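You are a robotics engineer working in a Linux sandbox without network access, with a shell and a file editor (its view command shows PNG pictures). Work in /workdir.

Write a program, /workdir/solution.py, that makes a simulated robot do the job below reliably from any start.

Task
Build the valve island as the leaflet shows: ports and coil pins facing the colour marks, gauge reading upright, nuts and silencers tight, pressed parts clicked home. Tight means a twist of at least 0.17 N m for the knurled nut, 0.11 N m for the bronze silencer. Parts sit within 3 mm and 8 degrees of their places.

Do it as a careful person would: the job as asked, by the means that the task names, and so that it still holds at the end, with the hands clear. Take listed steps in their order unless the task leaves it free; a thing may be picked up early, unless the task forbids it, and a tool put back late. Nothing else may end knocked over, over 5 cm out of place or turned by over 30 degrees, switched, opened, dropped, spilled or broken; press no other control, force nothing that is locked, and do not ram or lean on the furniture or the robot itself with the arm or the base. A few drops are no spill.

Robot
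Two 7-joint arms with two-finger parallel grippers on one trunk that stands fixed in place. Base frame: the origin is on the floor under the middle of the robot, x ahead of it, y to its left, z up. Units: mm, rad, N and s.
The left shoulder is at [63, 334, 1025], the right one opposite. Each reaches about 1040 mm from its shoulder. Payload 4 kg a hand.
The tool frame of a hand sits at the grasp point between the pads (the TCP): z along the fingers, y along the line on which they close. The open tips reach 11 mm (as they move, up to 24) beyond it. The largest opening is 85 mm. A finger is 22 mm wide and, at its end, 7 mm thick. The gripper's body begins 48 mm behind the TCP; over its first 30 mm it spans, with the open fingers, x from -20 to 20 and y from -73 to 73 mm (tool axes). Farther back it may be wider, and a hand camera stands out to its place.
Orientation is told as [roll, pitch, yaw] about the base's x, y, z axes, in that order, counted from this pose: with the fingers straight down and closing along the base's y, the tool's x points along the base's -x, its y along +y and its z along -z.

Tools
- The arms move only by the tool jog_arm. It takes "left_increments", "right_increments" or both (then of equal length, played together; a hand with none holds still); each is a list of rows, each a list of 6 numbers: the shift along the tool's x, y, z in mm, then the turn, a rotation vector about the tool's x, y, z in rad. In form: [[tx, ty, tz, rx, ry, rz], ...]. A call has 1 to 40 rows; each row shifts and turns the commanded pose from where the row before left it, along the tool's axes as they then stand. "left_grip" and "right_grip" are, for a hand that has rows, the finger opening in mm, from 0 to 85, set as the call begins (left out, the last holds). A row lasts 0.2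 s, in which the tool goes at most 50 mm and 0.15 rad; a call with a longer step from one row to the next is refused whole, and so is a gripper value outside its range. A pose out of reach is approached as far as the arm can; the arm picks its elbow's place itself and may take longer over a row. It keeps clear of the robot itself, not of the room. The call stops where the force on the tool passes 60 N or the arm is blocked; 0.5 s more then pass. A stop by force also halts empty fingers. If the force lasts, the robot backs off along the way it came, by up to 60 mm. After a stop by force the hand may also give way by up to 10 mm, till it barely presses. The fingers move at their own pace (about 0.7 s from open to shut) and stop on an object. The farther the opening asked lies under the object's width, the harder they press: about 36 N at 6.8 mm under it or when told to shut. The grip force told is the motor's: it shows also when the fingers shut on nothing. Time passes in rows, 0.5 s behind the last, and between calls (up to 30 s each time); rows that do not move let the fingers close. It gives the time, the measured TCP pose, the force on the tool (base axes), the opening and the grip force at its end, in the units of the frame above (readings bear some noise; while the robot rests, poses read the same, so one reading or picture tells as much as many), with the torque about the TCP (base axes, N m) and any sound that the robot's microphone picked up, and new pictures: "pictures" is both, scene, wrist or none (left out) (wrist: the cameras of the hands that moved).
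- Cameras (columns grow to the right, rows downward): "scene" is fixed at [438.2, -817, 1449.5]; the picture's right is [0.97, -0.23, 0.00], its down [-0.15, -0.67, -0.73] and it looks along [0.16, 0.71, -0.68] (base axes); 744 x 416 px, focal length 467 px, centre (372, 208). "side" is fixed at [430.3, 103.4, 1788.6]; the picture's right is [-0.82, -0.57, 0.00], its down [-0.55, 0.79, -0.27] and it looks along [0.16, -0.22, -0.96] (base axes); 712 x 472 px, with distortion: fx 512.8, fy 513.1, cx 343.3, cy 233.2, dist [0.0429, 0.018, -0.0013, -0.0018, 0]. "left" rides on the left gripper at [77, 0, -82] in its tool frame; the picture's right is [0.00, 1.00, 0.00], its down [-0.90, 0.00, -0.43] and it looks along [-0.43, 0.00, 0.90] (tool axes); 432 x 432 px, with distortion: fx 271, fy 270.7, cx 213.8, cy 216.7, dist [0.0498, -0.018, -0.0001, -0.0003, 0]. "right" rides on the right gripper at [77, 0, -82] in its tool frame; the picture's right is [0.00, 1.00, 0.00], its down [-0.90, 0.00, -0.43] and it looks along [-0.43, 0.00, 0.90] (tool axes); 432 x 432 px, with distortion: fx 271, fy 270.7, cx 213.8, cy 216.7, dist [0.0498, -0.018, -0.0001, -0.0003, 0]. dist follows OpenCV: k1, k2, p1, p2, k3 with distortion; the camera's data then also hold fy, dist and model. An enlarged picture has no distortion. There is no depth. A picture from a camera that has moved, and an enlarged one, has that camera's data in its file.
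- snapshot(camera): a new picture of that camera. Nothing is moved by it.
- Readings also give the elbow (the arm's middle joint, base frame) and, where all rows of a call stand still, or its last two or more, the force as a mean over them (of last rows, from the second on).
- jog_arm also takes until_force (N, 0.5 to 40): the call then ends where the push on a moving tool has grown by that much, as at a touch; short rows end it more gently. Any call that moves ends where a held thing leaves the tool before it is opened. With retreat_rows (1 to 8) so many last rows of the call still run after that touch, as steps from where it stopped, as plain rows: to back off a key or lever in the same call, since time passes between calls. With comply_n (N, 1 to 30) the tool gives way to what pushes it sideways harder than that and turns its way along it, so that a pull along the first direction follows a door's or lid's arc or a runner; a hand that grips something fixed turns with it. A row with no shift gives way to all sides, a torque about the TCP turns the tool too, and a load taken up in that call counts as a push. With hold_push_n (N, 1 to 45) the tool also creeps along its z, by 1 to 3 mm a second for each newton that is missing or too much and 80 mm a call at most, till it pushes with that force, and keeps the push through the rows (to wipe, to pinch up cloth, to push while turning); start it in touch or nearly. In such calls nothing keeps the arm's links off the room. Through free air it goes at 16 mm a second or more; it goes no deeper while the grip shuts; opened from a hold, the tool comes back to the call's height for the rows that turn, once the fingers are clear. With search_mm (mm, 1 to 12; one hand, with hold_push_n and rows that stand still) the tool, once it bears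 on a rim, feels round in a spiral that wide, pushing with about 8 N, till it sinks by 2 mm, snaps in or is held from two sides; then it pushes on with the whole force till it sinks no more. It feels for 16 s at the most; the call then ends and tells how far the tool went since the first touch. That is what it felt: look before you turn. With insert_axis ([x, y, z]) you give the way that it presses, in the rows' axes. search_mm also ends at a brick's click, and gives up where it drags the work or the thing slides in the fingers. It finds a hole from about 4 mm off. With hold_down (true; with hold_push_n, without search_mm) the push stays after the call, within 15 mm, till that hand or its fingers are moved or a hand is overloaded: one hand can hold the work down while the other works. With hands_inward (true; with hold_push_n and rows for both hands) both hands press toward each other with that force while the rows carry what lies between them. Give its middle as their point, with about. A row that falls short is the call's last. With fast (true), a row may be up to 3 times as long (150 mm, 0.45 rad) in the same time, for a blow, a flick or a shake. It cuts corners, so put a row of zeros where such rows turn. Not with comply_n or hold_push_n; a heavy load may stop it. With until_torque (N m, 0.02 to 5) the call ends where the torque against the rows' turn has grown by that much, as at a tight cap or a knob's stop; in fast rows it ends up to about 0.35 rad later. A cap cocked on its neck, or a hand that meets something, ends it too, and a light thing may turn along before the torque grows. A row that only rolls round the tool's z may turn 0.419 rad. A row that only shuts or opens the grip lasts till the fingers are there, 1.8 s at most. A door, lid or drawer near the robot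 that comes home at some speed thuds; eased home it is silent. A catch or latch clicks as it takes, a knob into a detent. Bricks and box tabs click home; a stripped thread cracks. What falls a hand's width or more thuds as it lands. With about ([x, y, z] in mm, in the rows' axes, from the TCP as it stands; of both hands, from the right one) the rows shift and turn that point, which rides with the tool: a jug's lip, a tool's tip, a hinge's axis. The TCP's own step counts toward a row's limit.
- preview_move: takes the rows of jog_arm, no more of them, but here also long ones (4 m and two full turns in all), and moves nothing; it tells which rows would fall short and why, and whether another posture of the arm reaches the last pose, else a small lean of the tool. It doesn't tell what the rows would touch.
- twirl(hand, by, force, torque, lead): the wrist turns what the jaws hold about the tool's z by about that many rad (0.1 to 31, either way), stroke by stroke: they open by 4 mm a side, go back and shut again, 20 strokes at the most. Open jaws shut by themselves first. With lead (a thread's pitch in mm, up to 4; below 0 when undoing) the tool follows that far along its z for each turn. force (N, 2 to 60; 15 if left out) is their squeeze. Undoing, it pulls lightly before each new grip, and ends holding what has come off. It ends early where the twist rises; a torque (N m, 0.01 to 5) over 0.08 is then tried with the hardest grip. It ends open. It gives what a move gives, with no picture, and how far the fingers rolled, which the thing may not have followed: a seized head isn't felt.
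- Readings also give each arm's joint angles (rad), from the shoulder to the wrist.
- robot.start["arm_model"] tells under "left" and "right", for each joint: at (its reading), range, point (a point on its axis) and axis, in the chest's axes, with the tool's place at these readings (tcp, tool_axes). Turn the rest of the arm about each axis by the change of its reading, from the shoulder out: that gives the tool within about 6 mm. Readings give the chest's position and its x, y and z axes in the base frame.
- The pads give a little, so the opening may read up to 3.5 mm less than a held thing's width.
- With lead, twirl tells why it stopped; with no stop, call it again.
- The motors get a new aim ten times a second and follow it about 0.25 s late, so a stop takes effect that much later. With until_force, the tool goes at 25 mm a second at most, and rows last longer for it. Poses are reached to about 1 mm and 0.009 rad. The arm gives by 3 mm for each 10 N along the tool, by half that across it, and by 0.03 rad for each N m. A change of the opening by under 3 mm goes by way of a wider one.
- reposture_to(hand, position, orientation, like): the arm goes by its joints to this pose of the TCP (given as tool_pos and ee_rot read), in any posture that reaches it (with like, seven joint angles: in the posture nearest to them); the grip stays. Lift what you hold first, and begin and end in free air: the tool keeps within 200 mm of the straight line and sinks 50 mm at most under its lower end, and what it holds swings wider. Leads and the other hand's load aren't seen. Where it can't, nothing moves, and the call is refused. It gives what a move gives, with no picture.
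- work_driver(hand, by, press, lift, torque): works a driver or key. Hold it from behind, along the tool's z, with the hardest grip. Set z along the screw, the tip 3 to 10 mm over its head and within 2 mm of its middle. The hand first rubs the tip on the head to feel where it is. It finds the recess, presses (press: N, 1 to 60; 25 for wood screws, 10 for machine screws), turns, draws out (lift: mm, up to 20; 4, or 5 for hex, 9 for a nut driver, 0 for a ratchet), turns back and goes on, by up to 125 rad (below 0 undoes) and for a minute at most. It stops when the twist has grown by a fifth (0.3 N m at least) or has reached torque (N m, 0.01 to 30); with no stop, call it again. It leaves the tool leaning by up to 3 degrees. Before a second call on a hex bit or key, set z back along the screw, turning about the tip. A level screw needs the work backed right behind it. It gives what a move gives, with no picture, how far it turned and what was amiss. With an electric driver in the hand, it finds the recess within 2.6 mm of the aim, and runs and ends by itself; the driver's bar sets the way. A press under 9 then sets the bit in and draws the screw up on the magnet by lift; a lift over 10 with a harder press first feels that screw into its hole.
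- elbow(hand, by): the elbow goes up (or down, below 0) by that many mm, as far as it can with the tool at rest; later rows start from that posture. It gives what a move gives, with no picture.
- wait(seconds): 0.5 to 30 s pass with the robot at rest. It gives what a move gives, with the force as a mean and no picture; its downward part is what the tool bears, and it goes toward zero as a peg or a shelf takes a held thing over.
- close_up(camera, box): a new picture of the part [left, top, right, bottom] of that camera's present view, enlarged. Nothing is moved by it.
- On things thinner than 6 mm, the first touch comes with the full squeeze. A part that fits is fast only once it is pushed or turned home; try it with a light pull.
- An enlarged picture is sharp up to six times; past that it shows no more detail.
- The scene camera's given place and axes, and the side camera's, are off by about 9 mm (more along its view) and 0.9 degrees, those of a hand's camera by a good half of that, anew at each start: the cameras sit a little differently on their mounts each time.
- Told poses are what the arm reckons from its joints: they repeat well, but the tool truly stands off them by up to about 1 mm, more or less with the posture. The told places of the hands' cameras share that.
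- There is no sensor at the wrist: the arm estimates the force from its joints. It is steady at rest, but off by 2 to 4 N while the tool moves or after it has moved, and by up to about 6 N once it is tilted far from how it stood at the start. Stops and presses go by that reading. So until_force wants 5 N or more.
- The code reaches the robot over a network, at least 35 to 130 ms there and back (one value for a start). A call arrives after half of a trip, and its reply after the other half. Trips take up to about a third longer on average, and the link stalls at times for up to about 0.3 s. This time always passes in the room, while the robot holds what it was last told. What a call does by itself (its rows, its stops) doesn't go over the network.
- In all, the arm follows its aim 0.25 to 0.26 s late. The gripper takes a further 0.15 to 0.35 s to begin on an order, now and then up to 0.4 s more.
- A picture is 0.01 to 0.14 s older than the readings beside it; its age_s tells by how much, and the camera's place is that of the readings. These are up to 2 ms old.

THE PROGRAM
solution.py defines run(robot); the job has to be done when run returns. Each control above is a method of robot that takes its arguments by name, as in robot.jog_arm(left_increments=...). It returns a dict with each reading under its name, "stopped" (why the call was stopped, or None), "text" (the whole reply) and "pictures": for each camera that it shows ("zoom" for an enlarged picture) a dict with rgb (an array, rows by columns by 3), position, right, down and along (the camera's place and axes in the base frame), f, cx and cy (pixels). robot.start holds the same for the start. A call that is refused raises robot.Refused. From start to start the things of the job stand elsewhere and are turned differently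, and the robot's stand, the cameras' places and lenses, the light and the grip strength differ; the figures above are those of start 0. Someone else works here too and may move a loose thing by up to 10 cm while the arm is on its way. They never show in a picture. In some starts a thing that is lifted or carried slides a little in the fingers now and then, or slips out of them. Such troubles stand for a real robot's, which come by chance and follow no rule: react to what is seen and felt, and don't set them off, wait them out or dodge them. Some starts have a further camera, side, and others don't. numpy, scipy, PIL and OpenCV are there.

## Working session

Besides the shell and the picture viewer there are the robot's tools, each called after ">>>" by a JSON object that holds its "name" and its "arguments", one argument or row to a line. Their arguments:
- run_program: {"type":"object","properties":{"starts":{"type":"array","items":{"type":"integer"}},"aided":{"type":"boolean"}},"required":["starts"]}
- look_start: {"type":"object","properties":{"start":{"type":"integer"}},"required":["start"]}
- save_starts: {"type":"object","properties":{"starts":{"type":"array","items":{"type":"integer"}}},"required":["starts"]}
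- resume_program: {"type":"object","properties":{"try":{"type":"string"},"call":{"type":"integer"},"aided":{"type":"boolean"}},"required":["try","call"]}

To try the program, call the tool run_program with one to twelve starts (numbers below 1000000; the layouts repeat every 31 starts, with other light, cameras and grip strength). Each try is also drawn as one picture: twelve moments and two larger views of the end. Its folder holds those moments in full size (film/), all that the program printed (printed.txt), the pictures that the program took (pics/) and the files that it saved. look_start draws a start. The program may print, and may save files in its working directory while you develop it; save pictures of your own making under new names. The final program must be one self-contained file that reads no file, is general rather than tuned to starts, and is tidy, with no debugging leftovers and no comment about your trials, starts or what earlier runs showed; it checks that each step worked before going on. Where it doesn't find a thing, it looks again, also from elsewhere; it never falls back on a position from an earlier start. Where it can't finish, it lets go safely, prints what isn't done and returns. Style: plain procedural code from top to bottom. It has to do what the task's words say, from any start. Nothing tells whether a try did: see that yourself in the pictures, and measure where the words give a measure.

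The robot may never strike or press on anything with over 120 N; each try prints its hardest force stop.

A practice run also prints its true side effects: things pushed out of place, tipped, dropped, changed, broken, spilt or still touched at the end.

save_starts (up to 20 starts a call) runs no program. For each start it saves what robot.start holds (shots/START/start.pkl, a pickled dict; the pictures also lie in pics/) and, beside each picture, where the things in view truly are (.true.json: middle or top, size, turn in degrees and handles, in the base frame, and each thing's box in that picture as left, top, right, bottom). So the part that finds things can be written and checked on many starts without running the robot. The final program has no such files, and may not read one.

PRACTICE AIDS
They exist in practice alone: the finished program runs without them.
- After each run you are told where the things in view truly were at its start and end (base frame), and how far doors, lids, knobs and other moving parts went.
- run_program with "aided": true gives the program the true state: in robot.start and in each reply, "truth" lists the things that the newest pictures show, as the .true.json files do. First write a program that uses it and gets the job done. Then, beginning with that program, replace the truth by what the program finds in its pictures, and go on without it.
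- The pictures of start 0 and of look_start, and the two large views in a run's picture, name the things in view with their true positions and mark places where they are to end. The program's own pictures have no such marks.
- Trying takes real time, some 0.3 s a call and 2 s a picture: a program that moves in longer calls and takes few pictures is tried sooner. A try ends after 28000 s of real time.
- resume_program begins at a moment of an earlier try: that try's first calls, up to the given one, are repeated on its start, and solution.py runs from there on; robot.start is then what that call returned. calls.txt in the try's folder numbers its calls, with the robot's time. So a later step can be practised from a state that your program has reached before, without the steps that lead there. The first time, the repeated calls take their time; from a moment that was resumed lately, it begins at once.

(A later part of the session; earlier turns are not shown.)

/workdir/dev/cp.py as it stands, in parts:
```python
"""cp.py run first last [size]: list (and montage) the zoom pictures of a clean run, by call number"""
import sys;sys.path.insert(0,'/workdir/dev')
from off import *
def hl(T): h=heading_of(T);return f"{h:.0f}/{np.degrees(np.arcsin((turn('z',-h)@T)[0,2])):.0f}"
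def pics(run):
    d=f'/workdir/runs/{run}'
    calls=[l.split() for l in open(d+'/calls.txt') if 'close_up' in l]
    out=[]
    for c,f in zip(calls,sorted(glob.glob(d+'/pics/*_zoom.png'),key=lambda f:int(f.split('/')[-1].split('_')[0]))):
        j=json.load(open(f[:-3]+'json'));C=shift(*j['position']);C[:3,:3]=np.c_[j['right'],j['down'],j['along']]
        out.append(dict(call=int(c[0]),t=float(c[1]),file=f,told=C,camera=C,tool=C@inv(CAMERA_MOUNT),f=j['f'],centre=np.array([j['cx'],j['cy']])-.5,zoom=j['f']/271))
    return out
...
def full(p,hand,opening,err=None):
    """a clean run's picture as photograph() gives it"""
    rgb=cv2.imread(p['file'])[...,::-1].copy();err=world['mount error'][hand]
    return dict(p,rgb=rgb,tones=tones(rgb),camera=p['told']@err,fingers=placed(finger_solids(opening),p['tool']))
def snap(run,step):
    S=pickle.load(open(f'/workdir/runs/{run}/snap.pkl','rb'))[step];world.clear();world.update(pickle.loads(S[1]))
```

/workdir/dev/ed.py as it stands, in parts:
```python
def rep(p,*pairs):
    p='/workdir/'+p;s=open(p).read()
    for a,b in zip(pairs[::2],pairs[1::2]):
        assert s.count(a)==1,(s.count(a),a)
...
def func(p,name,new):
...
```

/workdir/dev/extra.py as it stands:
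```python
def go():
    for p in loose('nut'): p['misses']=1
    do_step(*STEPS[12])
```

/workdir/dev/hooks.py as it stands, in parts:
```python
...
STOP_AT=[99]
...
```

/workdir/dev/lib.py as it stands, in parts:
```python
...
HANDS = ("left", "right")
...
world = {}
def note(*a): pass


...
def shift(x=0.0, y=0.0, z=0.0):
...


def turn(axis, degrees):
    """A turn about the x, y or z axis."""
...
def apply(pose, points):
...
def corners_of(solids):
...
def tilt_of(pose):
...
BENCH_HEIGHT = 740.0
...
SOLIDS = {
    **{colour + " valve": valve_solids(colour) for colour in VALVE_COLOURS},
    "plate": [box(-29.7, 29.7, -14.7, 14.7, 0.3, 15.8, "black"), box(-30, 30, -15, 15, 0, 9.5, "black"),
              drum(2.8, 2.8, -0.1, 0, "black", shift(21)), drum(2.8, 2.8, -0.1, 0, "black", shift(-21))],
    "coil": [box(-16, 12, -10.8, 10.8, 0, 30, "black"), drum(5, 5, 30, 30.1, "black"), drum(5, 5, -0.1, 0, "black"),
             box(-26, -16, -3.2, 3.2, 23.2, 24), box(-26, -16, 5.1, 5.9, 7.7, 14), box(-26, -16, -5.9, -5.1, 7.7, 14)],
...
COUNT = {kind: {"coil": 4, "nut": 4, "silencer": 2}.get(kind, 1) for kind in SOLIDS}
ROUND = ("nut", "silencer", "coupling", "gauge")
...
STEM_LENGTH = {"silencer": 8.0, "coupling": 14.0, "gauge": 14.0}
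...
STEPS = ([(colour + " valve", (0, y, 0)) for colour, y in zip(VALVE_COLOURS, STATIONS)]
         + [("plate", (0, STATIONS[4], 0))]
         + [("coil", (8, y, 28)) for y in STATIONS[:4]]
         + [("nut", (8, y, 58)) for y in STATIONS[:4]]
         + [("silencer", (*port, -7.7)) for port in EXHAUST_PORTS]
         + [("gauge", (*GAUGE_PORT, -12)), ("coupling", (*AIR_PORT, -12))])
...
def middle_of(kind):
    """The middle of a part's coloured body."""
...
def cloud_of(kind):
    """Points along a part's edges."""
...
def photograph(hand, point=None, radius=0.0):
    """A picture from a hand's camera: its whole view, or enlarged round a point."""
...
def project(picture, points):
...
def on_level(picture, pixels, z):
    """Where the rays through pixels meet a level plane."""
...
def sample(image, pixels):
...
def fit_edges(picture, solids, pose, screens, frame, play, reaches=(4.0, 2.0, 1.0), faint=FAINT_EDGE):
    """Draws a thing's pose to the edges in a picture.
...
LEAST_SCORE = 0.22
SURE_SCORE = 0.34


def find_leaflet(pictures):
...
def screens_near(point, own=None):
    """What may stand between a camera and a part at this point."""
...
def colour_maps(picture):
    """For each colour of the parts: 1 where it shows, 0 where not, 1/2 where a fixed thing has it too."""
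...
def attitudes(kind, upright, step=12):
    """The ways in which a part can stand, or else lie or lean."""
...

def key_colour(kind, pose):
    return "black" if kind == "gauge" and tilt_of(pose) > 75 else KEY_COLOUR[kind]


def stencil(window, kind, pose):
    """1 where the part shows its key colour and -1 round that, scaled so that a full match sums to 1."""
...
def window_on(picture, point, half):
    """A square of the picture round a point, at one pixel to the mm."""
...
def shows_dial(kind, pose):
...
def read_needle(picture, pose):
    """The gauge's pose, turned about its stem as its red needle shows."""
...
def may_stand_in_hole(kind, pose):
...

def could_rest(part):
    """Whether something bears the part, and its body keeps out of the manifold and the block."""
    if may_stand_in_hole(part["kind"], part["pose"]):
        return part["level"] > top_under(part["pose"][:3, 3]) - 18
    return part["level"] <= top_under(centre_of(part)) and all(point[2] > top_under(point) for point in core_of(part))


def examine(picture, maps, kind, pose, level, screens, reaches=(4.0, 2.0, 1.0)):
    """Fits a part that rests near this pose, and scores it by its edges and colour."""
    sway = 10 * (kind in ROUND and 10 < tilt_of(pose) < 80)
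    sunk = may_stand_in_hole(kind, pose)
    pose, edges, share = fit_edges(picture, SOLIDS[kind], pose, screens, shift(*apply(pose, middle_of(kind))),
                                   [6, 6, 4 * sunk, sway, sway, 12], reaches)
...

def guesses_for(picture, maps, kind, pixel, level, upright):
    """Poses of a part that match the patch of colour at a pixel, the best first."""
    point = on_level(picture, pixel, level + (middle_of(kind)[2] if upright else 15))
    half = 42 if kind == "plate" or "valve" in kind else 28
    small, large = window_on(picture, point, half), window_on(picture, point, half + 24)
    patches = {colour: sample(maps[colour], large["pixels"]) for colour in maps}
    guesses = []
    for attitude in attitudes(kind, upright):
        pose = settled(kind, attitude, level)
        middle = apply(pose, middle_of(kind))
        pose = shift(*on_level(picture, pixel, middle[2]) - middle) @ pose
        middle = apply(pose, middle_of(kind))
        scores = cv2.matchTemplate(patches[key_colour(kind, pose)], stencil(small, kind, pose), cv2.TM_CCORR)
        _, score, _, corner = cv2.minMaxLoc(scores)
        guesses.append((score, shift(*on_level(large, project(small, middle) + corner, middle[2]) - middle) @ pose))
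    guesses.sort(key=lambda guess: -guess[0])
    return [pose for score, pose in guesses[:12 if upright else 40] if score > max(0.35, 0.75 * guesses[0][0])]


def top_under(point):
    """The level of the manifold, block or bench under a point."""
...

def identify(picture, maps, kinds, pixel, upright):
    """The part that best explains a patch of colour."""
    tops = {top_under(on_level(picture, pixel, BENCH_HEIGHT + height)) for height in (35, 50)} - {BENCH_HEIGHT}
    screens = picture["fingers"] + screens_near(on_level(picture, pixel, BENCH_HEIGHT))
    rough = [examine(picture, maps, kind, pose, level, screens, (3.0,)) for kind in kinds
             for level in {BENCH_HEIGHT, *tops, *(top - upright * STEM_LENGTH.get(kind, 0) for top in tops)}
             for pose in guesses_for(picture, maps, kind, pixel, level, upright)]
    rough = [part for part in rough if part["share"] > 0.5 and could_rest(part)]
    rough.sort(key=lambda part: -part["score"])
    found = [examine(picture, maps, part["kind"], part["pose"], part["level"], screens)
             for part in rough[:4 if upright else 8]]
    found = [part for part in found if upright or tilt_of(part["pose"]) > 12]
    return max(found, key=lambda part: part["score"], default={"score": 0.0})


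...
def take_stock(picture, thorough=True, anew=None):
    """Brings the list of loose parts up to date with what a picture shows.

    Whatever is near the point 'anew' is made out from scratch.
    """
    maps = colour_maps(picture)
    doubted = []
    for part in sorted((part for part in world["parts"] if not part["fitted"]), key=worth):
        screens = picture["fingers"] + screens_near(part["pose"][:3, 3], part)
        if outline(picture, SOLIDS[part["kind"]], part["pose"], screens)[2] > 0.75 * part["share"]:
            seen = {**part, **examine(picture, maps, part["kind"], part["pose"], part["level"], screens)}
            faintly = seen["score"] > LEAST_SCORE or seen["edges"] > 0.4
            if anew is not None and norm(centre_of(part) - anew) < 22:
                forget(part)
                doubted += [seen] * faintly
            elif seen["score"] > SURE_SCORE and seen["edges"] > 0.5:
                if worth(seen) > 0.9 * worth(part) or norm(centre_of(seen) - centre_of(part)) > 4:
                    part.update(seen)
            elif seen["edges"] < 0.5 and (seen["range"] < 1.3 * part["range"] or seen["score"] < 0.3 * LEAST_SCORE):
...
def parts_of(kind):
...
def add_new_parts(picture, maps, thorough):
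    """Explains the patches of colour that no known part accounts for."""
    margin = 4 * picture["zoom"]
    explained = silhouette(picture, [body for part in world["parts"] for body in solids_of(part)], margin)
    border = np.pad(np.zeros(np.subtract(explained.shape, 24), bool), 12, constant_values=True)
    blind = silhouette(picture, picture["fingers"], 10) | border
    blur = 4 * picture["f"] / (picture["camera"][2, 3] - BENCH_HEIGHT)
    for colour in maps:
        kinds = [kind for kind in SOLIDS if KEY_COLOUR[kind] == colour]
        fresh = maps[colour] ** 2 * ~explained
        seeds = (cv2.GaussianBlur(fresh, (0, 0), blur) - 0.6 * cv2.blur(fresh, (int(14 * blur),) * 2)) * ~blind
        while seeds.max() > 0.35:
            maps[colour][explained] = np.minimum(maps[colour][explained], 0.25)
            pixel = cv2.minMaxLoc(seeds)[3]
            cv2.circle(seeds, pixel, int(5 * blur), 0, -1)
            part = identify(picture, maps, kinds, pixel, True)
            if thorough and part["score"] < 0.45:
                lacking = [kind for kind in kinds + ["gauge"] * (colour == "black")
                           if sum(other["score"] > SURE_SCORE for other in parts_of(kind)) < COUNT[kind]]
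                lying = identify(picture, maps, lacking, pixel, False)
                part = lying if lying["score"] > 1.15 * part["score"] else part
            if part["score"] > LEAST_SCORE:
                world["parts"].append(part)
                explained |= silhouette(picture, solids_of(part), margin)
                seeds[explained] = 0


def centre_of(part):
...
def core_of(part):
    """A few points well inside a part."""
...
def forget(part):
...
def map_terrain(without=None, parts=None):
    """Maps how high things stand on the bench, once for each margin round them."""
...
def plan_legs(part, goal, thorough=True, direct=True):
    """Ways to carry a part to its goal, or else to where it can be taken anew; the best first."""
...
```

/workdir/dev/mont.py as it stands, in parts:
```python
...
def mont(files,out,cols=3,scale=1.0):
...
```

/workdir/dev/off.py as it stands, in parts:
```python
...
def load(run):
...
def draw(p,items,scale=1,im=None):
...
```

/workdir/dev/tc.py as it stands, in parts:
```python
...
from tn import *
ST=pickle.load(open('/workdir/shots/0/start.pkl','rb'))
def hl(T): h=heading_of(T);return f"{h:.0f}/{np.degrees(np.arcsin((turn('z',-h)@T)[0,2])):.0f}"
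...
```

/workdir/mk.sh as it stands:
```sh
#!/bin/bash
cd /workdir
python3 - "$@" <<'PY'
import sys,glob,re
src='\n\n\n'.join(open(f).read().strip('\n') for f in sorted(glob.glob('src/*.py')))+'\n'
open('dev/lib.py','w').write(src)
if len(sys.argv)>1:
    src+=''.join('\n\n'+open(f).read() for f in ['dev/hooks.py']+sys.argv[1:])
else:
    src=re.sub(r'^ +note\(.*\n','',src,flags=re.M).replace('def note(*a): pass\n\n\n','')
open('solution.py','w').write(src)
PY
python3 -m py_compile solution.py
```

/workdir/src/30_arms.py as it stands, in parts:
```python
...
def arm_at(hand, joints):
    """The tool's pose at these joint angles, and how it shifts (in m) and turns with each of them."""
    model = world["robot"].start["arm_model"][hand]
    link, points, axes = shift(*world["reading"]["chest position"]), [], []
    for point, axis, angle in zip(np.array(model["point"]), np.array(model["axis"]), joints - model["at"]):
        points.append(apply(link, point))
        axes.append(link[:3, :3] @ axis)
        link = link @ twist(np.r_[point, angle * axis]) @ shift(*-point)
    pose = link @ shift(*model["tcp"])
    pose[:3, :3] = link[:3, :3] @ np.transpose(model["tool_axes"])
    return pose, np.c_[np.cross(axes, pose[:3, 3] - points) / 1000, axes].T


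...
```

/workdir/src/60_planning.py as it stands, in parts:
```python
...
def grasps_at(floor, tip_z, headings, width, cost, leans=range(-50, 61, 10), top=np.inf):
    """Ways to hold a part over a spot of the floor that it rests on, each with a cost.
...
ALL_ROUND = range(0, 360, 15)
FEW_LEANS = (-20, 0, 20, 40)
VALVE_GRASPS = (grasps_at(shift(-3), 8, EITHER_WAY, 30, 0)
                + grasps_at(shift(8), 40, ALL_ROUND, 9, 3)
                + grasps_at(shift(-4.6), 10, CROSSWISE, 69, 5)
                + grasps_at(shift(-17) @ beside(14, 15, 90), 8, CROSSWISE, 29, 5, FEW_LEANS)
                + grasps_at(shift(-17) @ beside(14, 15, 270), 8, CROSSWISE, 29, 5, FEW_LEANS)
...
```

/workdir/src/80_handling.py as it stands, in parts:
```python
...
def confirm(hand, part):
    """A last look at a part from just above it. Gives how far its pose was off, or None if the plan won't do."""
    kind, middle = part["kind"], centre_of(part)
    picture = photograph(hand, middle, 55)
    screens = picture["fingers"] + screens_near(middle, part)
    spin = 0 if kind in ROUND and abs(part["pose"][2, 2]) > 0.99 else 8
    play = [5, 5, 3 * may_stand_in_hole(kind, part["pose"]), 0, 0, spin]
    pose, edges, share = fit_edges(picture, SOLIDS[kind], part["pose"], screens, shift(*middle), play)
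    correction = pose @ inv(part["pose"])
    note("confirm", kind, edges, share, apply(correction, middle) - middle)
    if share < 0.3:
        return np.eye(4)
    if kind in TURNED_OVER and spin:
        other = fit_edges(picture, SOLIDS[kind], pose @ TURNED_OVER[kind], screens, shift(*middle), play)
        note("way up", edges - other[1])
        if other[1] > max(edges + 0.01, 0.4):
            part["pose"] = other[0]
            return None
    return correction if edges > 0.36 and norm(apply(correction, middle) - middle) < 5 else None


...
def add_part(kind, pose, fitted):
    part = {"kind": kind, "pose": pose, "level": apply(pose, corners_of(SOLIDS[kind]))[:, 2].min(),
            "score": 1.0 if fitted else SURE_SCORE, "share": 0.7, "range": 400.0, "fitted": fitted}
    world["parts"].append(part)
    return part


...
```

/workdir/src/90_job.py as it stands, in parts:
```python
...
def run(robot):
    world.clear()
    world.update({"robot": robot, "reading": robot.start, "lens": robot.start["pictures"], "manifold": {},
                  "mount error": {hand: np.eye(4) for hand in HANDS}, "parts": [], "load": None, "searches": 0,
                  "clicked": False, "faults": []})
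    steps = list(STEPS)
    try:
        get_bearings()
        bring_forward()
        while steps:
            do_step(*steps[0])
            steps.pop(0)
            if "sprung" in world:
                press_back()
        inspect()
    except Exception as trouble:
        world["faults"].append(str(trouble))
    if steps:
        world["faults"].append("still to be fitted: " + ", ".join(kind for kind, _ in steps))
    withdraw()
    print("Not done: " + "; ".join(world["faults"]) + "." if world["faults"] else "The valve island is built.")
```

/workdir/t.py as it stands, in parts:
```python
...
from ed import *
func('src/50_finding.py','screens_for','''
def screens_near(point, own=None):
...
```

View /workdir/pics/m.png

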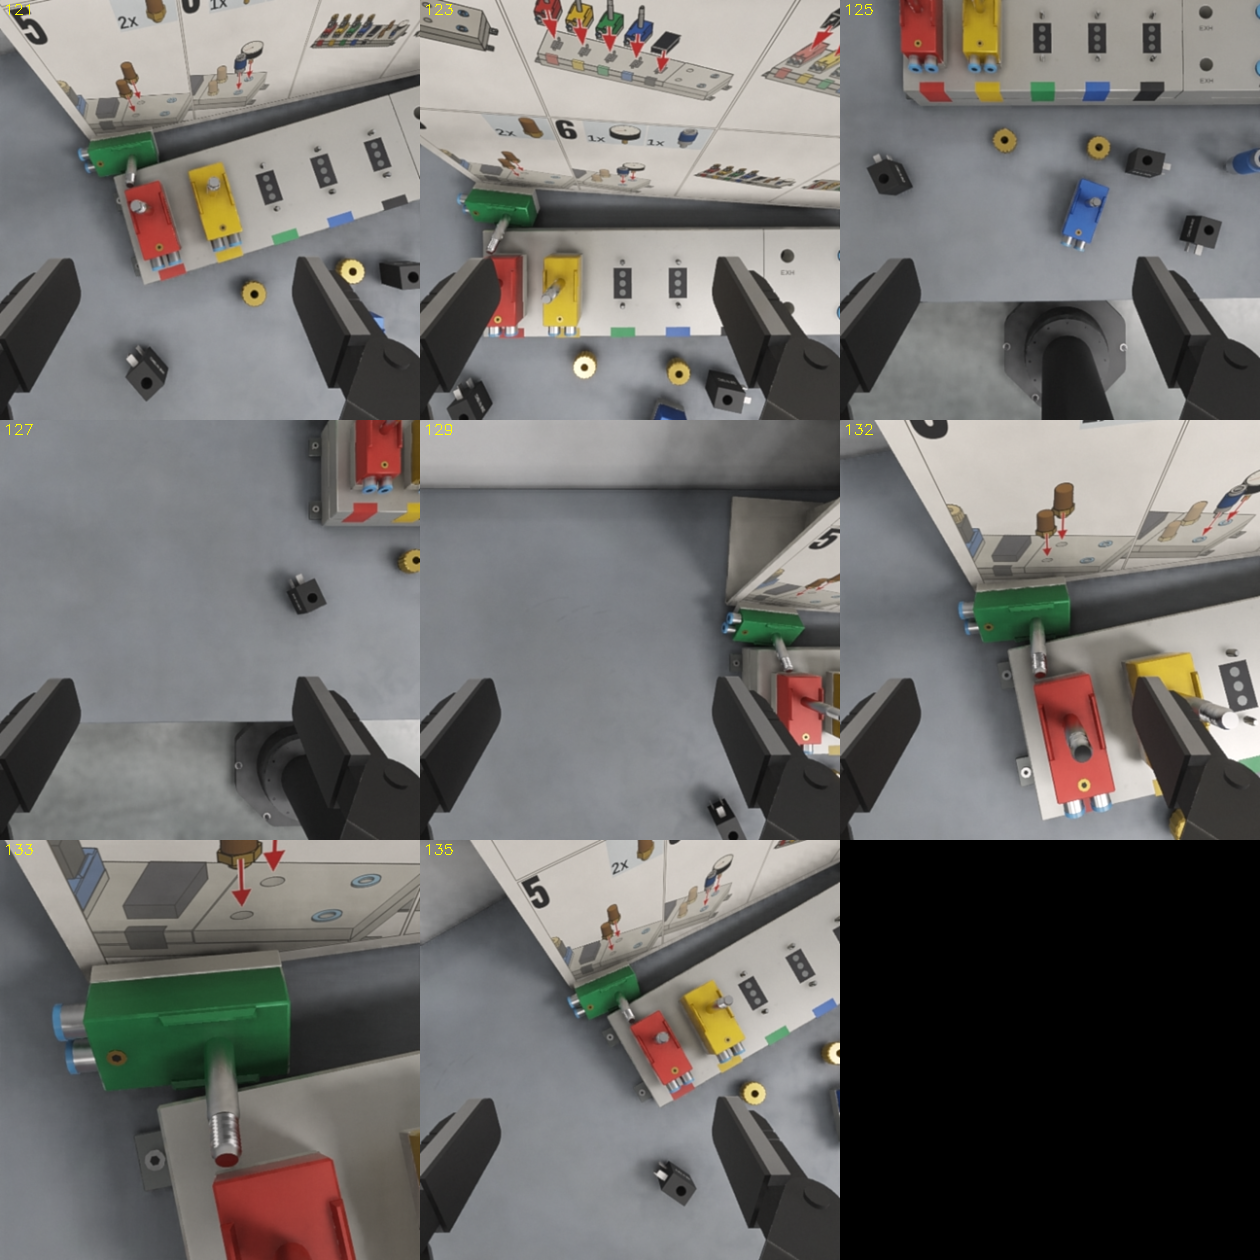

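```bash
cd /workdir && rm -rf src_041 && cp -r src src_041 && cat > dev/e_b.py <<'EOF'
import sys;sys.path.insert(0,'/workdir/dev')
from ed import *
F='src/50_finding.py'
rep(F,'''def key_colour(kind, pose):''','''def any_attitudes(kind):
    """Attitudes all round, for a part that is propped up on other things."""
    return [turn("z", heading) @ turn("y", tilt) @ turn("z", spin)
            for heading in range(0, 360, 20) for tilt in range(0, 181, 30)
            for spin in ([0] if kind in ROUND or tilt in (0, 180) else range(0, 360, 45))]


def key_colour(kind, pose):''')
func(F,'could_rest','''
def could_rest(part):
    """Whether something bears the part, and its body keeps out of the manifold and the block."""
    if may_stand_in_hole(part["kind"], part["pose"]) and not part["propped"]:
        return part["level"] > top_under(part["pose"][:3, 3]) - 18
    borne = part["level"] <= top_under(centre_of(part))
    if part["propped"]:
        points = apply(part["pose"], cloud_of(part["kind"]))
        borne = any((points @ body["normals"].T - body["offsets"]).max(1).min() < 8
                    for body in screens_near(centre_of(part), part))
    return borne and all(point[2] > top_under(point) for point in core_of(part))
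''')
func(F,'examine','''
def examine(picture, maps, part, screens, reaches=(4.0, 2.0, 1.0)):
    """Fits a part near where it is thought to be, and scores it by its edges and colour."""
    kind, pose, level = part["kind"], part["pose"], part["level"]
    sway = 10 * (kind in ROUND and 10 < tilt_of(pose) < 80)
    sunk = may_stand_in_hole(kind, pose)
    play = [10, 10, 15, 15, 15, 15] if part["propped"] else [6, 6, 4 * sunk, sway, sway, 12]
    pose, edges, share = fit_edges(picture, SOLIDS[kind], pose, screens, shift(*centre_of(part)), play, reaches)
    if part["propped"]:
        level = max(level_of(kind, pose), BENCH_HEIGHT)
    elif sunk:
        level = max(pose[2, 3], BENCH_HEIGHT + 4)
    if kind in ROUND:
        heading = np.degrees(np.arctan2(pose[1, 2], pose[0, 2])) if abs(pose[2, 2]) < 0.999 else 0
        pose = shift(*pose[:3, 3]) @ turn("z", heading) @ turn("y", tilt_of(pose))
    pose = settled(kind, pose, level)
    if shows_dial(kind, pose):
        pose = read_needle(picture, pose)
    window = window_on(picture, apply(pose, middle_of(kind)), 45)
    colour = float(np.sum(stencil(window, kind, pose) * sample(maps[key_colour(kind, pose)], window["pixels"])))
    return {**part, "pose": pose, "level": level, "score": edges * max(colour, 0), "share": share,
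            "range": window["f"], "edges": edges}
''')
func(F,'guesses_for','''
def guesses_for(picture, maps, kind, pixel, level, way):
    """Parts of a kind that match the patch of colour at a pixel, the best first."""
    upright = way == "standing"
    point = on_level(picture, pixel, level + (middle_of(kind)[2] if upright else 15))
    half = 42 if kind == "plate" or "valve" in kind else 28
    small, large = window_on(picture, point, half), window_on(picture, point, half + 24)
    patches = {colour: sample(maps[colour], large["pixels"]) for colour in maps}
    guesses = []
    for attitude in any_attitudes(kind) if way == "propped" else attitudes(kind, upright):
        pose = settled(kind, attitude, level)
        middle = apply(pose, middle_of(kind))
        pose = shift(*on_level(picture, pixel, middle[2]) - middle) @ pose
        middle = apply(pose, middle_of(kind))
        scores = cv2.matchTemplate(patches[key_colour(kind, pose)], stencil(small, kind, pose), cv2.TM_CCORR)
        _, score, _, corner = cv2.minMaxLoc(scores)
        guesses.append((score, shift(*on_level(large, project(small, middle) + corner, middle[2]) - middle) @ pose))
    guesses.sort(key=lambda guess: -guess[0])
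    return [{"kind": kind, "pose": pose, "level": level, "propped": way == "propped", "fitted": False}
            for score, pose in guesses[:GUESSES[way]] if score > max(0.35, 0.75 * guesses[0][0])]
''')
func(F,'identify','''
def identify(picture, maps, kinds, pixel, way):
    """The part that best explains a patch of colour, if it is standing, lying or propped as 'way' says."""
    upright = way == "standing"
    tops = {top_under(on_level(picture, pixel, BENCH_HEIGHT + height)) for height in (35, 50)} - {BENCH_HEIGHT}
    screens = picture["fingers"] + screens_near(on_level(picture, pixel, BENCH_HEIGHT))
    rough = []
    for kind in kinds:
        levels = {BENCH_HEIGHT, *tops, *(top - upright * STEM_LENGTH.get(kind, 0) for top in tops)}
        rough += [examine(picture, maps, guess, screens, (3.0,)) for level in levels
                  for guess in guesses_for(picture, maps, kind, pixel, level + 10 * (way == "propped"), way)]
    rough = [part for part in rough if part["share"] > 0.5 and could_rest(part)]
    rough.sort(key=lambda part: -part["score"])
    found = [examine(picture, maps, part, screens) for part in rough[:4 if upright else 8]]
    found = [part for part in found if way != "lying" or tilt_of(part["pose"]) > 12]
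    return max(found, key=lambda part: part["score"], default={"score": 0.0})
''')
func(F,'settled','''
def level_of(kind, pose):
    return apply(pose, corners_of(SOLIDS[kind]))[:, 2].min()


def settled(kind, pose, level):
    """The pose raised or lowered till the part rests on a level."""
    return shift(z=level - level_of(kind, pose)) @ pose
''')
rep(F,'''SURE_SCORE = 0.34
''','''SURE_SCORE = 0.34
GUESSES = {"standing": 12, "lying": 40, "propped": 80}      # how many poses are tried on a patch of colour
''',
'''seen = {**part, **examine(picture, maps, part["kind"], part["pose"], part["level"], screens)}''','''seen = examine(picture, maps, part, screens)''',
'''            part = identify(picture, maps, kinds, pixel, True)
''','''            part = identify(picture, maps, kinds, pixel, "standing")
''',
'''                lying = identify(picture, maps, lacking, pixel, False)
                part = lying if lying["score"] > 1.15 * part["score"] else part
''','''                lying = identify(picture, maps, lacking, pixel, "lying")
                part = lying if lying["score"] > 1.15 * part["score"] else part
                if part["score"] < SURE_SCORE and world["searches"]:
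                    propped = identify(picture, maps, lacking, pixel, "propped")
                    note("propped", pixel, part["score"], propped["score"], propped.get("kind"))
                    part = propped if propped["score"] > max(1.3 * part["score"], SURE_SCORE) else part
''')
rep('src/80_handling.py','''    part = {"kind": kind, "pose": pose, "level": apply(pose, corners_of(SOLIDS[kind]))[:, 2].min(),
''','''    part = {"kind": kind, "pose": pose, "level": level_of(kind, pose), "propped": False,
''')
EOF
python3 dev/e_b.py && ./mk.sh dev/none.py && cat > dev/tb.py <<'EOF'
import sys;sys.path.insert(0,'/workdir/dev')
from cp import *
import lib
lib.note=lambda *a: print('   ',*a)
P={p['call']:p for p in pics('036_start654320')}
ims=[]
for c in (121,123,129,132,133,135):
    snap('037_start654320',2)
    for q in world['parts']: q.setdefault('propped',False)
    world['parts']=[q for q in world['parts'] if q['kind']!='green valve'];world['searches']=1
    p=full(P[c],'left',85);t=time.time()
    take_stock(p)
    g=parts_of('green valve')
    print(c,round(time.time()-t,1),[(q['pose'][:3,3],round(tilt_of(q['pose'])),q['propped'],round(q['score'],2),round(q['edges'],2),round(q['level'])) for q in g])
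    ims.append(cv2.resize(draw(p,[(SOLIDS[q['kind']],q['pose']) for q in g],1),(500,500)))
mont(ims,'/workdir/pics/m.png',3)
EOF
python3 dev/tb.py; grep -i "green" runs/036_start654320/*.txt | tail -3; ls runs/036_start654320
```

```text
    propped (419, 307) 0.0 0.0 None
    propped (151, 158) 0.13898170687749956 0.28911831409941047 green valve
    propped (111, 161) 0.1377658694705192 0.2890014047511551 green valve
    propped (129, 154) 0.13659523823139255 0.28765862396617736 green valve
    propped (125, 174) 0.16027674774693865 0.28635510787820195 green valve
    propped (92, 159) 0.11052192842670451 0.1750196557846722 green valve
    propped (104, 179) 0.13735061894600598 0.2824198137468366 green valve
    propped (171, 158) 0.06581084996092176 0.0 None
    propped (409, 87) 0.08497333541600571 0.0 None
    propped (386, 94) 0.06733211816375743 0.0 None
    propped (190, 154) 0.05740506096620243 0.0 None
    propped (362, 102) 0.07600670211243071 0.0 None
    propped (343, 108) 0.06271735800345986 0.0 None
    propped (281, 127) 0.0 0.0 None
    propped (324, 114) 0.0 0.0 None
    propped (300, 121) 0.0 0.0 None
    propped (252, 136) 0.0 0.0 None
    propped (216, 147) 0.0 0.0 None
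    propped (235, 145) 0.0 0.0 None
121 30.7 []
    propped (110, 221) 0.19866731214608344 0.33125261109133036 green valve
    propped (66, 217) 0.1868221592253519 0.26971613929030214 green valve
    propped (92, 217) 0.1859481743835957 0.24502275918143027 green valve
    propped (49, 211) 0.11422612210058201 0.1884957262088393 green valve
    propped (129, 224) 0.11387528318564026 0.0 None
    propped (396, 224) 0.13876130745440277 0.0 None
    propped (147, 225) 0.10883602494728474 0.0 None
    propped (378, 225) 0.11291820964084238 0.0 None
    propped (360, 226) 0.10367683486131249 0.0 None
    propped (414, 227) 0.13228736528559898 0.0 None
    propped (342, 227) 0.09466052459837061 0.0 None
    propped (206, 228) 0.031452107885604645 0.0 None
    propped (165, 228) 0.10519165379574427 0.0 None
    propped (239, 227) 0.0248192942411762 0.0 None
    propped (298, 227) 0.034112221443226294 0.0 None
    propped (265, 227) 0.05112333746410573 0.0 None
    propped (187, 228) 0.033783475820911096 0.0 None
    propped (316, 228) 0.05281796373155021 0.0 None
    propped (282, 218) 0.052518104075225475 0.0 None
    propped (222, 219) 0.04690460892972055 0.0 None
    propped (93, 234) 0.08545840625218576 0.0 None
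    propped (329, 214) 0.0935245739966088 0.0 None
    propped (72, 232) 0.0 0.0 None
123 19.8 []
    propped (419, 101) 0.0 0.0 None
    propped (384, 216) 0.17712940757490406 0.23202571399823832 green valve
    propped (344, 222) 0.19137579203127517 0.3132183749628133 green valve
    propped (366, 217) 0.19299589848555482 0.3071630479594193 green valve
    propped (336, 201) 0.19478225029786334 0.3047867251380831 green valve
    propped (326, 221) 0.1978094340270845 0.23444518037026724 green valve
    propped (317, 205) 0.0 0.0 None
    propped (396, 226) 0.07131547031712805 0.0 None
    propped (403, 86) 0.09468184768180171 0.0 None
    propped (394, 102) 0.08868104192081588 0.0 None
    propped (414, 227) 0.07210248221942622 0.0 None
    propped (318, 193) 0.0 0.0 None
    propped (326, 240) 0.09160413062640244 0.0 None
    propped (419, 120) 0.08720435753706962 0.0 None
    propped (386, 80) 0.0922334443915716 0.0 None
129 22.2 []
    propped (225, 199) 0.19344292211416358 0.3154831652189279 green valve
    propped (167, 205) 0.19994471848473228 0.3112910474377913 green valve
    propped (193, 197) 0.19729731588036145 0.31415893535665773 green valve
    propped (141, 197) 0.12911193429142964 0.3120021693007967 green valve
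    propped (187, 224) 0.195365061631956 0.3167655188589087 green valve
    propped (150, 226) 0.1979087318901408 0.3109350515941212 green valve
    propped (248, 207) 0.07732006796708848 0.0 None
    propped (275, 205) 0.06950445575351949 0.0 None
    propped (302, 200) 0.05982774229562292 0.0 None
    propped (333, 193) 0.01775369407570696 0.0 None
    propped (184, 230) 0.0 0.0 None
132 25.1 []
    propped (228, 246) 0.0 0.0 None
    propped (272, 192) 0.17258556932758512 0.2601640311761927 green valve
    propped (148, 205) 0.17183510439080582 0.37846786386824094 green valve
    propped (322, 214) 0.04070330365822961 0.0 None
133 8.8 [(array([754.82, 195.69, 752.73]), 49, True, 0.38, 0.54, 741)]
    propped (217, 153) 0.18267623342106895 0.3441248238790618 green valve
    propped (237, 146) 0.04631781521070756 0.0 None
    propped (419, 39) 0.06416020902102795 0.0 None
    propped (404, 49) 0.07353318536679027 0.0 None
    propped (254, 139) 0.03853189213825458 0.0 None
    propped (371, 70) 0.09719649585224253 0.0 None
    propped (387, 61) 0.07498703641936547 0.0 None
    propped (355, 79) 0.09191400940043472 0.0 None
    propped (330, 94) 0.08282202676811298 0.0 None
    propped (293, 116) 0.026040067846144675 0.0 None
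    propped (270, 129) 0.03925930377243306 0.0 None
    propped (314, 103) 0.07208303923690713 0.0 None
    propped (191, 191) 0.0 0.0 None
135 7.5 [(array([755.37, 195.49, 754.79]), 51, True, 0.34, 0.51, 743)]
runs/036_start654320/printed.txt:Not done: no loose green valve was found; still to be fitted: green valve, blue valve, plate, coil, coil, coil, coil, nut, nut, nut, nut, silencer, silencer, gauge, coupling.
calls.txt
film
film.png
pics
printed.txt
solution.py
```

View /workdir/pics/m.png

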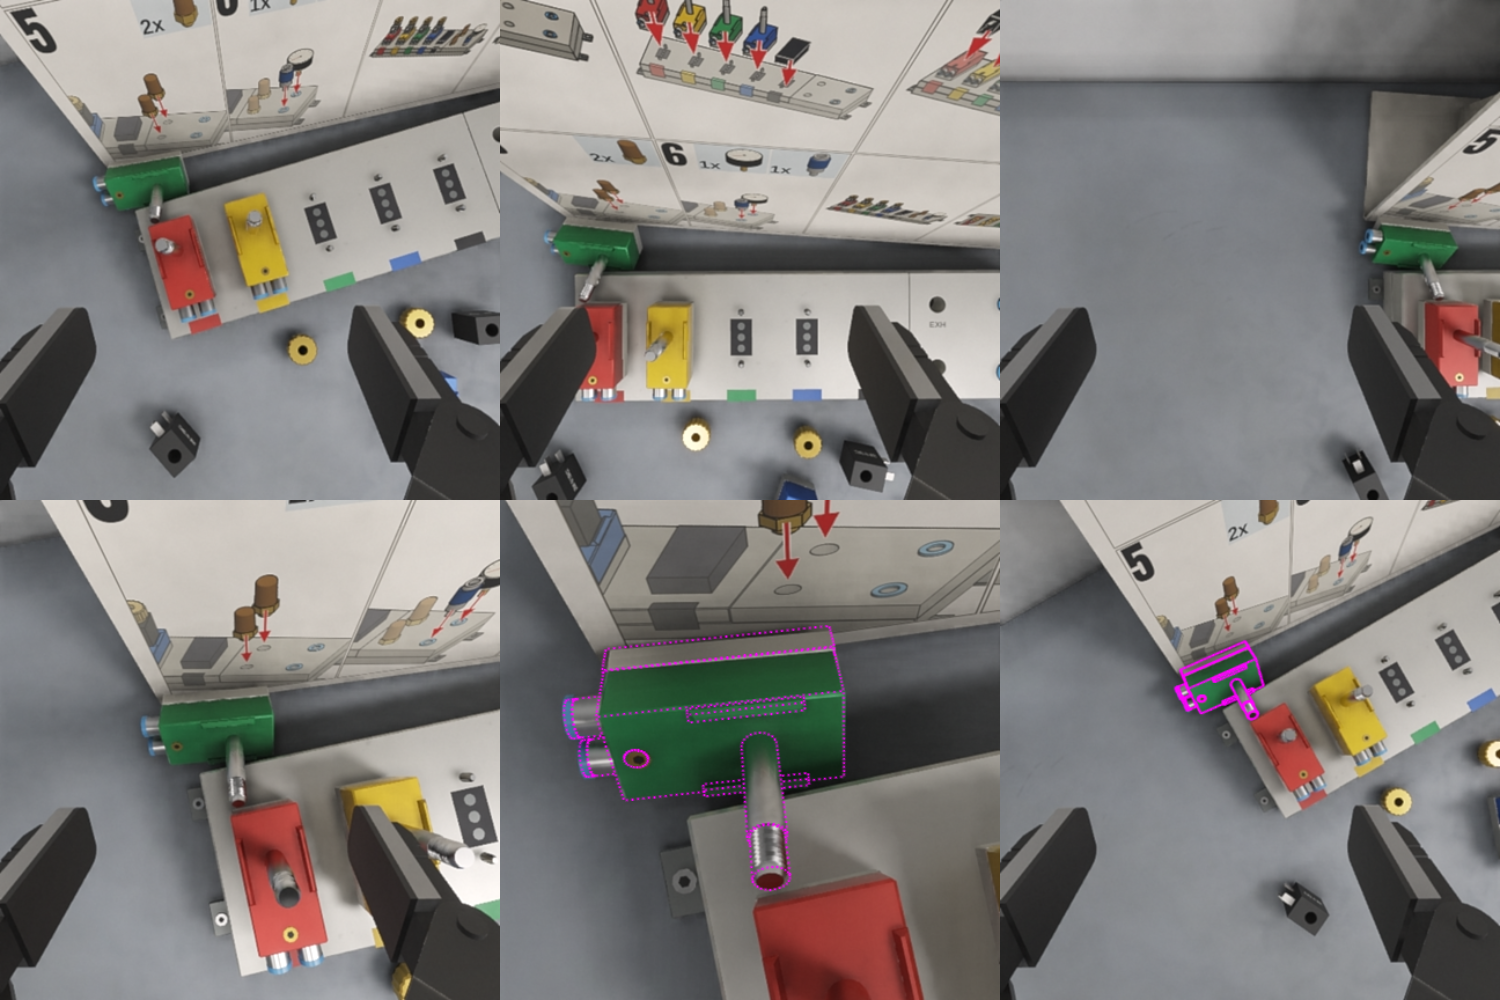

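```bash
cd /workdir && cat > dev/e_b2.py <<'EOF'
import sys;sys.path.insert(0,'/workdir/dev')
from ed import *
F='src/50_finding.py'
rep(F,'''                if part["score"] < SURE_SCORE and world["searches"]:
                    propped = identify(picture, maps, lacking, pixel, "propped")
                    note("propped", pixel, part["score"], propped["score"], propped.get("kind"))
                    part = propped if propped["score"] > max(1.3 * part["score"], SURE_SCORE) else part
''','''            if thorough and 0.1 < part["score"] < SURE_SCORE and "terrain" in world:
                missing = [kind for kind in lacking if len(parts_of(kind)) < COUNT[kind]]
                propped = identify(picture, maps, missing, pixel, "propped")
                note("propped", pixel, part["score"], propped["score"], propped.get("kind"), propped.get("edges"))
                part = propped if propped["score"] > 1.3 * max(part["score"], LEAST_SCORE) else part
''')
EOF
python3 dev/e_b2.py && ./mk.sh dev/none.py && cat > dev/tb2.py <<'EOF'
import sys;sys.path.insert(0,'/workdir/dev')
from off import *
import lib,random
N=[]
lib.note=lambda *a: N.append(a) if a[0]=='propped' else None
random.seed(int(sys.argv[1]));C0=dict(COUNT)
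for k in COUNT: COUNT[k]+=1
for run in sys.argv[2:]:
    L=load(run);L=[l for l in L if l['tag'] in('look_at','fetch') and l['call']>45]
    for p in random.sample(L,5):
        world.clear();world.update(pickle.loads(p['state']));world['terrain']=0
        for q in world['parts']: q.setdefault('propped',False)
        N.clear();t=time.time();take_stock(p)
        print(run,p['call'],round(p['zoom'],1),round(time.time()-t),len(N),[(n[1],round(n[2],2),round(n[3],2),n[4],round(n[5],2)) for n in N if n[3]>0.22],sum(q['propped'] for q in world['parts']),flush=True)
EOF
(timeout 550 python3 dev/tb2.py 1 034_start169 034_start170 034_start172 034_start174 037_start29 > /tmp/a.txt 2>&1 &) ; timeout 550 python3 dev/tb2.py 2 034_start177 034_start178 034_start179 034_start180 037_start654320 > /tmp/b.txt 2>&1; sleep 5; cat /tmp/a.txt /tmp/b.txt
```

```text
034_start169 161 1.0 1 0 [] 0
034_start169 103 1.0 11 3 [] 0
034_start169 258 2.4 0 0 [] 0
034_start169 143 2.2 0 0 [] 0
034_start169 596 1.6 0 0 [] 0
034_start170 509 2.3 0 0 [] 0
034_start170 244 2.7 0 0 [] 0
034_start170 249 2.3 2 0 [] 0
034_start170 431 1.0 2 0 [] 0
034_start170 213 1.0 0 0 [] 0
034_start172 545 2.5 1 0 [] 0
034_start172 135 2.2 0 0 [] 0
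034_start172 92 1.0 2 0 [] 0
034_start172 290 2.2 0 0 [] 0
034_start172 54 2.3 0 0 [] 0
034_start174 582 2.7 1 0 [] 0
034_start174 540 2.4 0 0 [] 0
034_start174 205 1.0 0 0 [] 0
034_start174 227 1.0 1 0 [] 0
034_start174 375 1.0 1 0 [] 0
037_start29 51 1.0 0 0 [] 0
037_start29 614 2.3 0 0 [] 0
037_start29 247 2.4 0 0 [] 0
037_start29 232 1.0 0 0 [] 0
037_start29 137 2.7 2 2 [] 0
034_start177 595 1.0 1 0 [] 0
034_start177 629 1.7 0 0 [] 0
034_start177 592 2.7 0 0 [] 0
034_start177 67 2.4 0 0 [] 0
034_start177 90 1.0 13 4 [] 0
034_start178 87 1.0 5 1 [] 0
034_start178 204 2.3 0 0 [] 0
034_start178 536 2.3 0 0 [] 0
034_start178 126 1.0 10 3 [] 0
034_start178 479 2.3 0 0 [] 0
034_start179 548 1.0 1 0 [] 0
034_start179 451 1.0 1 0 [] 0
034_start179 575 1.7 0 0 [] 0
034_start179 163 2.4 0 0 [] 0
034_start179 142 2.3 0 0 [] 0
034_start180 430 2.7 0 0 [] 0
034_start180 131 2.3 0 0 [] 0
034_start180 68 2.6 0 0 [] 0
034_start180 393 2.3 0 0 [] 0
034_start180 468 2.3 3 0 [] 0
037_start654320 112 2.2 0 0 [] 0
037_start654320 234 1.0 1 0 [] 0
037_start654320 537 2.2 0 0 [] 0
037_start654320 215 2.2 0 0 [] 0
037_start654320 706 1.0 4 1 [] 0
```

```bash
cd /workdir && cat > dev/tb3.py <<'EOF'
import sys;sys.path.insert(0,'/workdir/dev')
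from cp import *
import lib
P={p['call']:p for p in pics('036_start654320')}
S={121:[(151,158),(111,161),(125,174)],123:[(110,221),(66,217),(92,217)],129:[(384,216),(344,222),(326,221)],132:[(225,199),(167,205)],133:[(272,192),(148,205)],135:[(217,153)]}
def ident(p,maps,kind,pixel,n,r1,keep,rounds):
    lib.GUESSES['propped']=n
    tops = {top_under(on_level(p, pixel, BENCH_HEIGHT + height)) for height in (35, 50)} - {BENCH_HEIGHT}
    screens = p["fingers"] + screens_near(on_level(p, pixel, BENCH_HEIGHT))
    rough=[examine(p,maps,g,screens,r1) for level in {BENCH_HEIGHT,*tops} for g in guesses_for(p,maps,kind,pixel,level+10,'propped')]
    rough=[q for q in rough if q['share']>.5 and could_rest(q)]
    for k in keep:
        rough.sort(key=lambda q:-q['score']);rough=[examine(p,maps,q,screens) for q in rough[:k]]
    return max(rough,key=lambda q:q['score'],default={'score':0})
for cfg in ((80,(3.,),(8,),1),(80,(3.,),(24,8,3),1),(80,(5.,3.),(8,3),1),(160,(3.,),(24,8,3),1)):
    out=[];t=time.time()
    for c in S:
        snap('037_start654320',2)
        world['parts']=[q for q in world['parts'] if q['kind']!='green valve']
        p=full(P[c],'left',85);maps=colour_maps(p)
        out.append([round(ident(p,maps,'green valve',s,*cfg)['score'],2) for s in S[c]])
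    print(cfg,out,round((time.time()-t)/14,1),flush=True)
EOF
python3 dev/tb3.py
```

```text
(80, (3.0,), (8,), 1) [[0.29, 0.29, 0.29], [0.33, 0.27, 0.25], [0.23, 0.31, 0.23], [0.32, 0.31], [0.26, 0.38], [0.34]] 2.0
(80, (3.0,), (24, 8, 3), 1) [[0.3, 0.29, 0.29], [0.33, 0.33, 0.25], [0.2, 0.3, 0.22], [0.31, 0.31], [0.38, 0.38], [0.34]] 3.5
(80, (5.0, 3.0), (8, 3), 1) [[0.32, 0.31, 0.31], [0.33, 0.33, 0.33], [0.32, 0.3, 0.31], [0.31, 0.31], [0.38, 0.38], [0.34]] 4.0
(160, (3.0,), (24, 8, 3), 1) [[0.29, 0.29, 0.29], [0.33, 0.33, 0.33], [0.2, 0.32, 0.3], [0.31, 0.31], [0.38, 0.38], [0.34]] 5.0
```

```bash
cd /workdir && cat > dev/e_b3.py <<'EOF'
import sys;sys.path.insert(0,'/workdir/dev')
from ed import *
F='src/50_finding.py'
rep(F,'''if thorough and 0.1 < part["score"] < SURE_SCORE and "terrain" in world:''','''if thorough and part["score"] < SURE_SCORE and "terrain" in world:''',
'''propped["score"] > 1.3 * max(part["score"], LEAST_SCORE) else part''','''propped["score"] > 1.3 * part["score"] else part''',
'''        rough += [examine(picture, maps, guess, screens, (3.0,)) for level in levels
                  for guess in guesses_for(picture, maps, kind, pixel, level + 10 * (way == "propped"), way)]
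''','''        rough += [examine(picture, maps, guess, screens, (5.0, 3.0) if propped else (3.0,)) for level in levels
                  for guess in guesses_for(picture, maps, kind, pixel, level + 10 * propped, way)]
''',
'''says."""
    upright = way == "standing"
''','''says."""
    upright, propped = way == "standing", way == "propped"
''')
rep('src/80_handling.py','''    play = [5, 5, 3 * may_stand_in_hole(kind, part["pose"]), 0, 0, spin]
''','''    play = [5] * 6 if part["propped"] else [5, 5, 3 * may_stand_in_hole(kind, part["pose"]), 0, 0, spin]
''')
rep('src/30_arms.py','''world["robot"].start["arm_model"][hand]''','''world["arms"][hand]''')
rep('src/90_job.py','''    world.update({"robot": robot, "reading": robot.start, "lens": robot.start["pictures"], "manifold": {},
                  "mount error": {hand: np.eye(4) for hand in HANDS}, "parts": [], "load": None, "searches": 0,
                  "clicked": False, "faults": []})''','''    world.update({"robot": robot, "reading": robot.start, "lens": robot.start["pictures"],
                  "arms": robot.start["arm_model"], "mount error": {hand: np.eye(4) for hand in HANDS},
                  "manifold": {}, "parts": [], "load": None, "searches": 0, "clicked": False, "faults": []})''')
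EOF
python3 dev/e_b3.py && ./mk.sh dev/none.py && cat > dev/tb4.py <<'EOF'
import sys;sys.path.insert(0,'/workdir/dev')
from cp import *
import lib
P={p['call']:p for p in pics('036_start654320')}
snap('037_start654320',2)
for q in world['parts']: q.setdefault('propped',False)
world['parts']=[q for q in world['parts'] if q['kind']!='green valve'];map_terrain()
for c in (121,132,133):
    p=full(P[c],'left',85);t=time.time()
    take_stock(p,anew=centre_of(parts_of('green valve')[0]) if c==133 else None)
    g=parts_of('green valve')
    print(c,round(time.time()-t,1),[(q['pose'][:3,3],round(tilt_of(q['pose'])),q['propped'],round(q['score'],2),round(q['edges'],2),round(q['level'])) for q in g])
t=time.time();legs=plan_legs(g[0],world['bench']);print(len(legs),time.time()-t)
for l in legs[:6]: print(l['hand'],f"c{l['cost']:.1f} w{l['grasp']['width']:.0f} o{l['opening']:.0f}/{l['release']:.0f} {hl(l['from'])}>{hl(l['to'])}",l['last'],l['from'][:3,3],l['from'][:3,2])
EOF
python3 dev/tb4.py; cat dev/mkpic.py
```

```text
121 9.4 [(array([755.74, 196.73, 754.46]), 51, True, 0.3, 0.46, 740)]
132 7.0 [(array([755.24, 196.02, 753.27]), 51, True, 0.32, 0.46, 741)]
133 6.3 [(array([754.78, 195.7 , 752.65]), 49, True, 0.38, 0.54, 741)]
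11 11.654172420501709
left c18.2 w9 o23/23 174/-9>-120/40 False [721.01 191.14 804.01] [ 0.16 -0.02 -0.99]
left c18.3 w9 o23/23 174/-9>-90/40 False [721.01 191.14 804.01] [ 0.16 -0.02 -0.99]
left c18.4 w9 o23/23 174/-9>-90/40 False [721.01 191.14 804.01] [ 0.16 -0.02 -0.99]
left c18.4 w9 o23/23 174/-9>-120/40 False [721.01 191.14 804.01] [ 0.16 -0.02 -0.99]
left c18.7 w9 o23/23 174/-9>-60/40 False [721.01 191.14 804.01] [ 0.16 -0.02 -0.99]
left c18.8 w9 o23/23 174/-9>-60/40 False [721.01 191.14 804.01] [ 0.16 -0.02 -0.99]
"""mkpic.py run pic extra.py: build a solution whose world is the one logged with a picture; extra.py defines go()"""
import sys,pickle,base64,zlib,subprocess
run,pic=sys.argv[1],int(sys.argv[2])
lens=pickle.load(open(f'/workdir/runs/{run}/snap.pkl','rb'))[0][2]
q=pickle.load(open(f'/workdir/runs/{run}/log.pkl','rb'))[pic]
blob=base64.b64encode(zlib.compress(pickle.dumps((q['state'],lens)))).decode()
open('/workdir/dev/res.py','w').write(f'''import base64,zlib
_st,_lens=pickle.loads(zlib.decompress(base64.b64decode("{blob}")))
def run(robot):
    world.update(pickle.loads(_st));world.update(lens=_lens,robot=robot,reading=robot.start);map_terrain()
    try: go()
    finally: dump()
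''')
subprocess.run(['/workdir/mk.sh','dev/res.py']+sys.argv[3:]);print('picture at call',q['call'])
```

```bash
cd /workdir && python3 - <<'EOF'
import sys;sys.path.insert(0,'/workdir/dev')
from ed import *
rep('src/60_planning.py','''                + grasps_at(shift(8), 40, ALL_ROUND, 9, 3)
''','''                + grasps_at(shift(8), 40, ALL_ROUND, 9, 3)
                + grasps_at(shift(8), 50, range(0, 360, 30), 9, 6, FEW_LEANS)
''')
EOF
cat > dev/mkr.py <<'EOF'
"""mkr.py run step extra.py: resume with the world of a dev run's step; extra.py may define first() to run before the steps"""
import sys,pickle,base64,zlib,subprocess
run,step=sys.argv[1],int(sys.argv[2])
call,st,lens=pickle.load(open(f'/workdir/runs/{run}/snap.pkl','rb'))[step]
arms=pickle.load(open('/workdir/shots/0/start.pkl','rb'))['arm_model']
blob=base64.b64encode(zlib.compress(pickle.dumps((st,lens,arms)))).decode()
open('/workdir/dev/res.py','w').write(f'''import base64,zlib
_st,_lens,_arms=pickle.loads(zlib.decompress(base64.b64decode("{blob}")))
def first(): pass
def get_bearings():
    world.update(pickle.loads(_st));world['lens']=_lens;_N[0]={call}
    for q in world['parts']: q.setdefault('propped',False)
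    map_terrain();first()
def bring_forward(): pass
_ds2=do_step
def do_step(kind,place):
    if STEPS.index((kind,place))>={step}: _ds2(kind,place)
_run2=run
def run(robot):
    robot.start.setdefault('pictures',{{}});robot.start.setdefault('arm_model',_arms);_run2(robot)
''')
subprocess.run(['/workdir/mk.sh','dev/res.py']+sys.argv[3:]);print('call',call)
EOF
cat > dev/x_b.py <<'EOF'
STOP_AT[0]=3
def first():
    for q in parts_of('green valve'): forget(q)
    take_stock(photograph('left'))
EOF
python3 dev/mkr.py 037_start654320 2 dev/x_b.py; sed -n 118,123p runs/036_start654320/calls.txt; cat dev/lg.sh dev/s2.sh
```

```text
call 85
118 241.7 s jog_arm
119 242.1 s preview_move
120 246.6 s jog_arm
121 246.7 s close_up
122 259.1 s jog_arm
123 259.1 s close_up
#!/bin/bash
# lg.sh run from to
awk -v a=$2 -v b=$3 '/^  #/{n=substr($1,2)+0} n>=a&&n<=b' runs/$1/log.txt | sed -E 's/ q \[[^]]*\]//; s/[{}]//g; s/'"'"'//g; s/, /,/g' | tr -s ' ' | cut -c1-${4:-230}
#!/bin/bash
r=$1; shift
for s in "$@"; do dev/st.sh $r $s 150 | grep -vE "^ ?#[0-9]+ [a-z]"| sed -E 's/#[0-9]+:pic/p/g; s/>> //'; done
```

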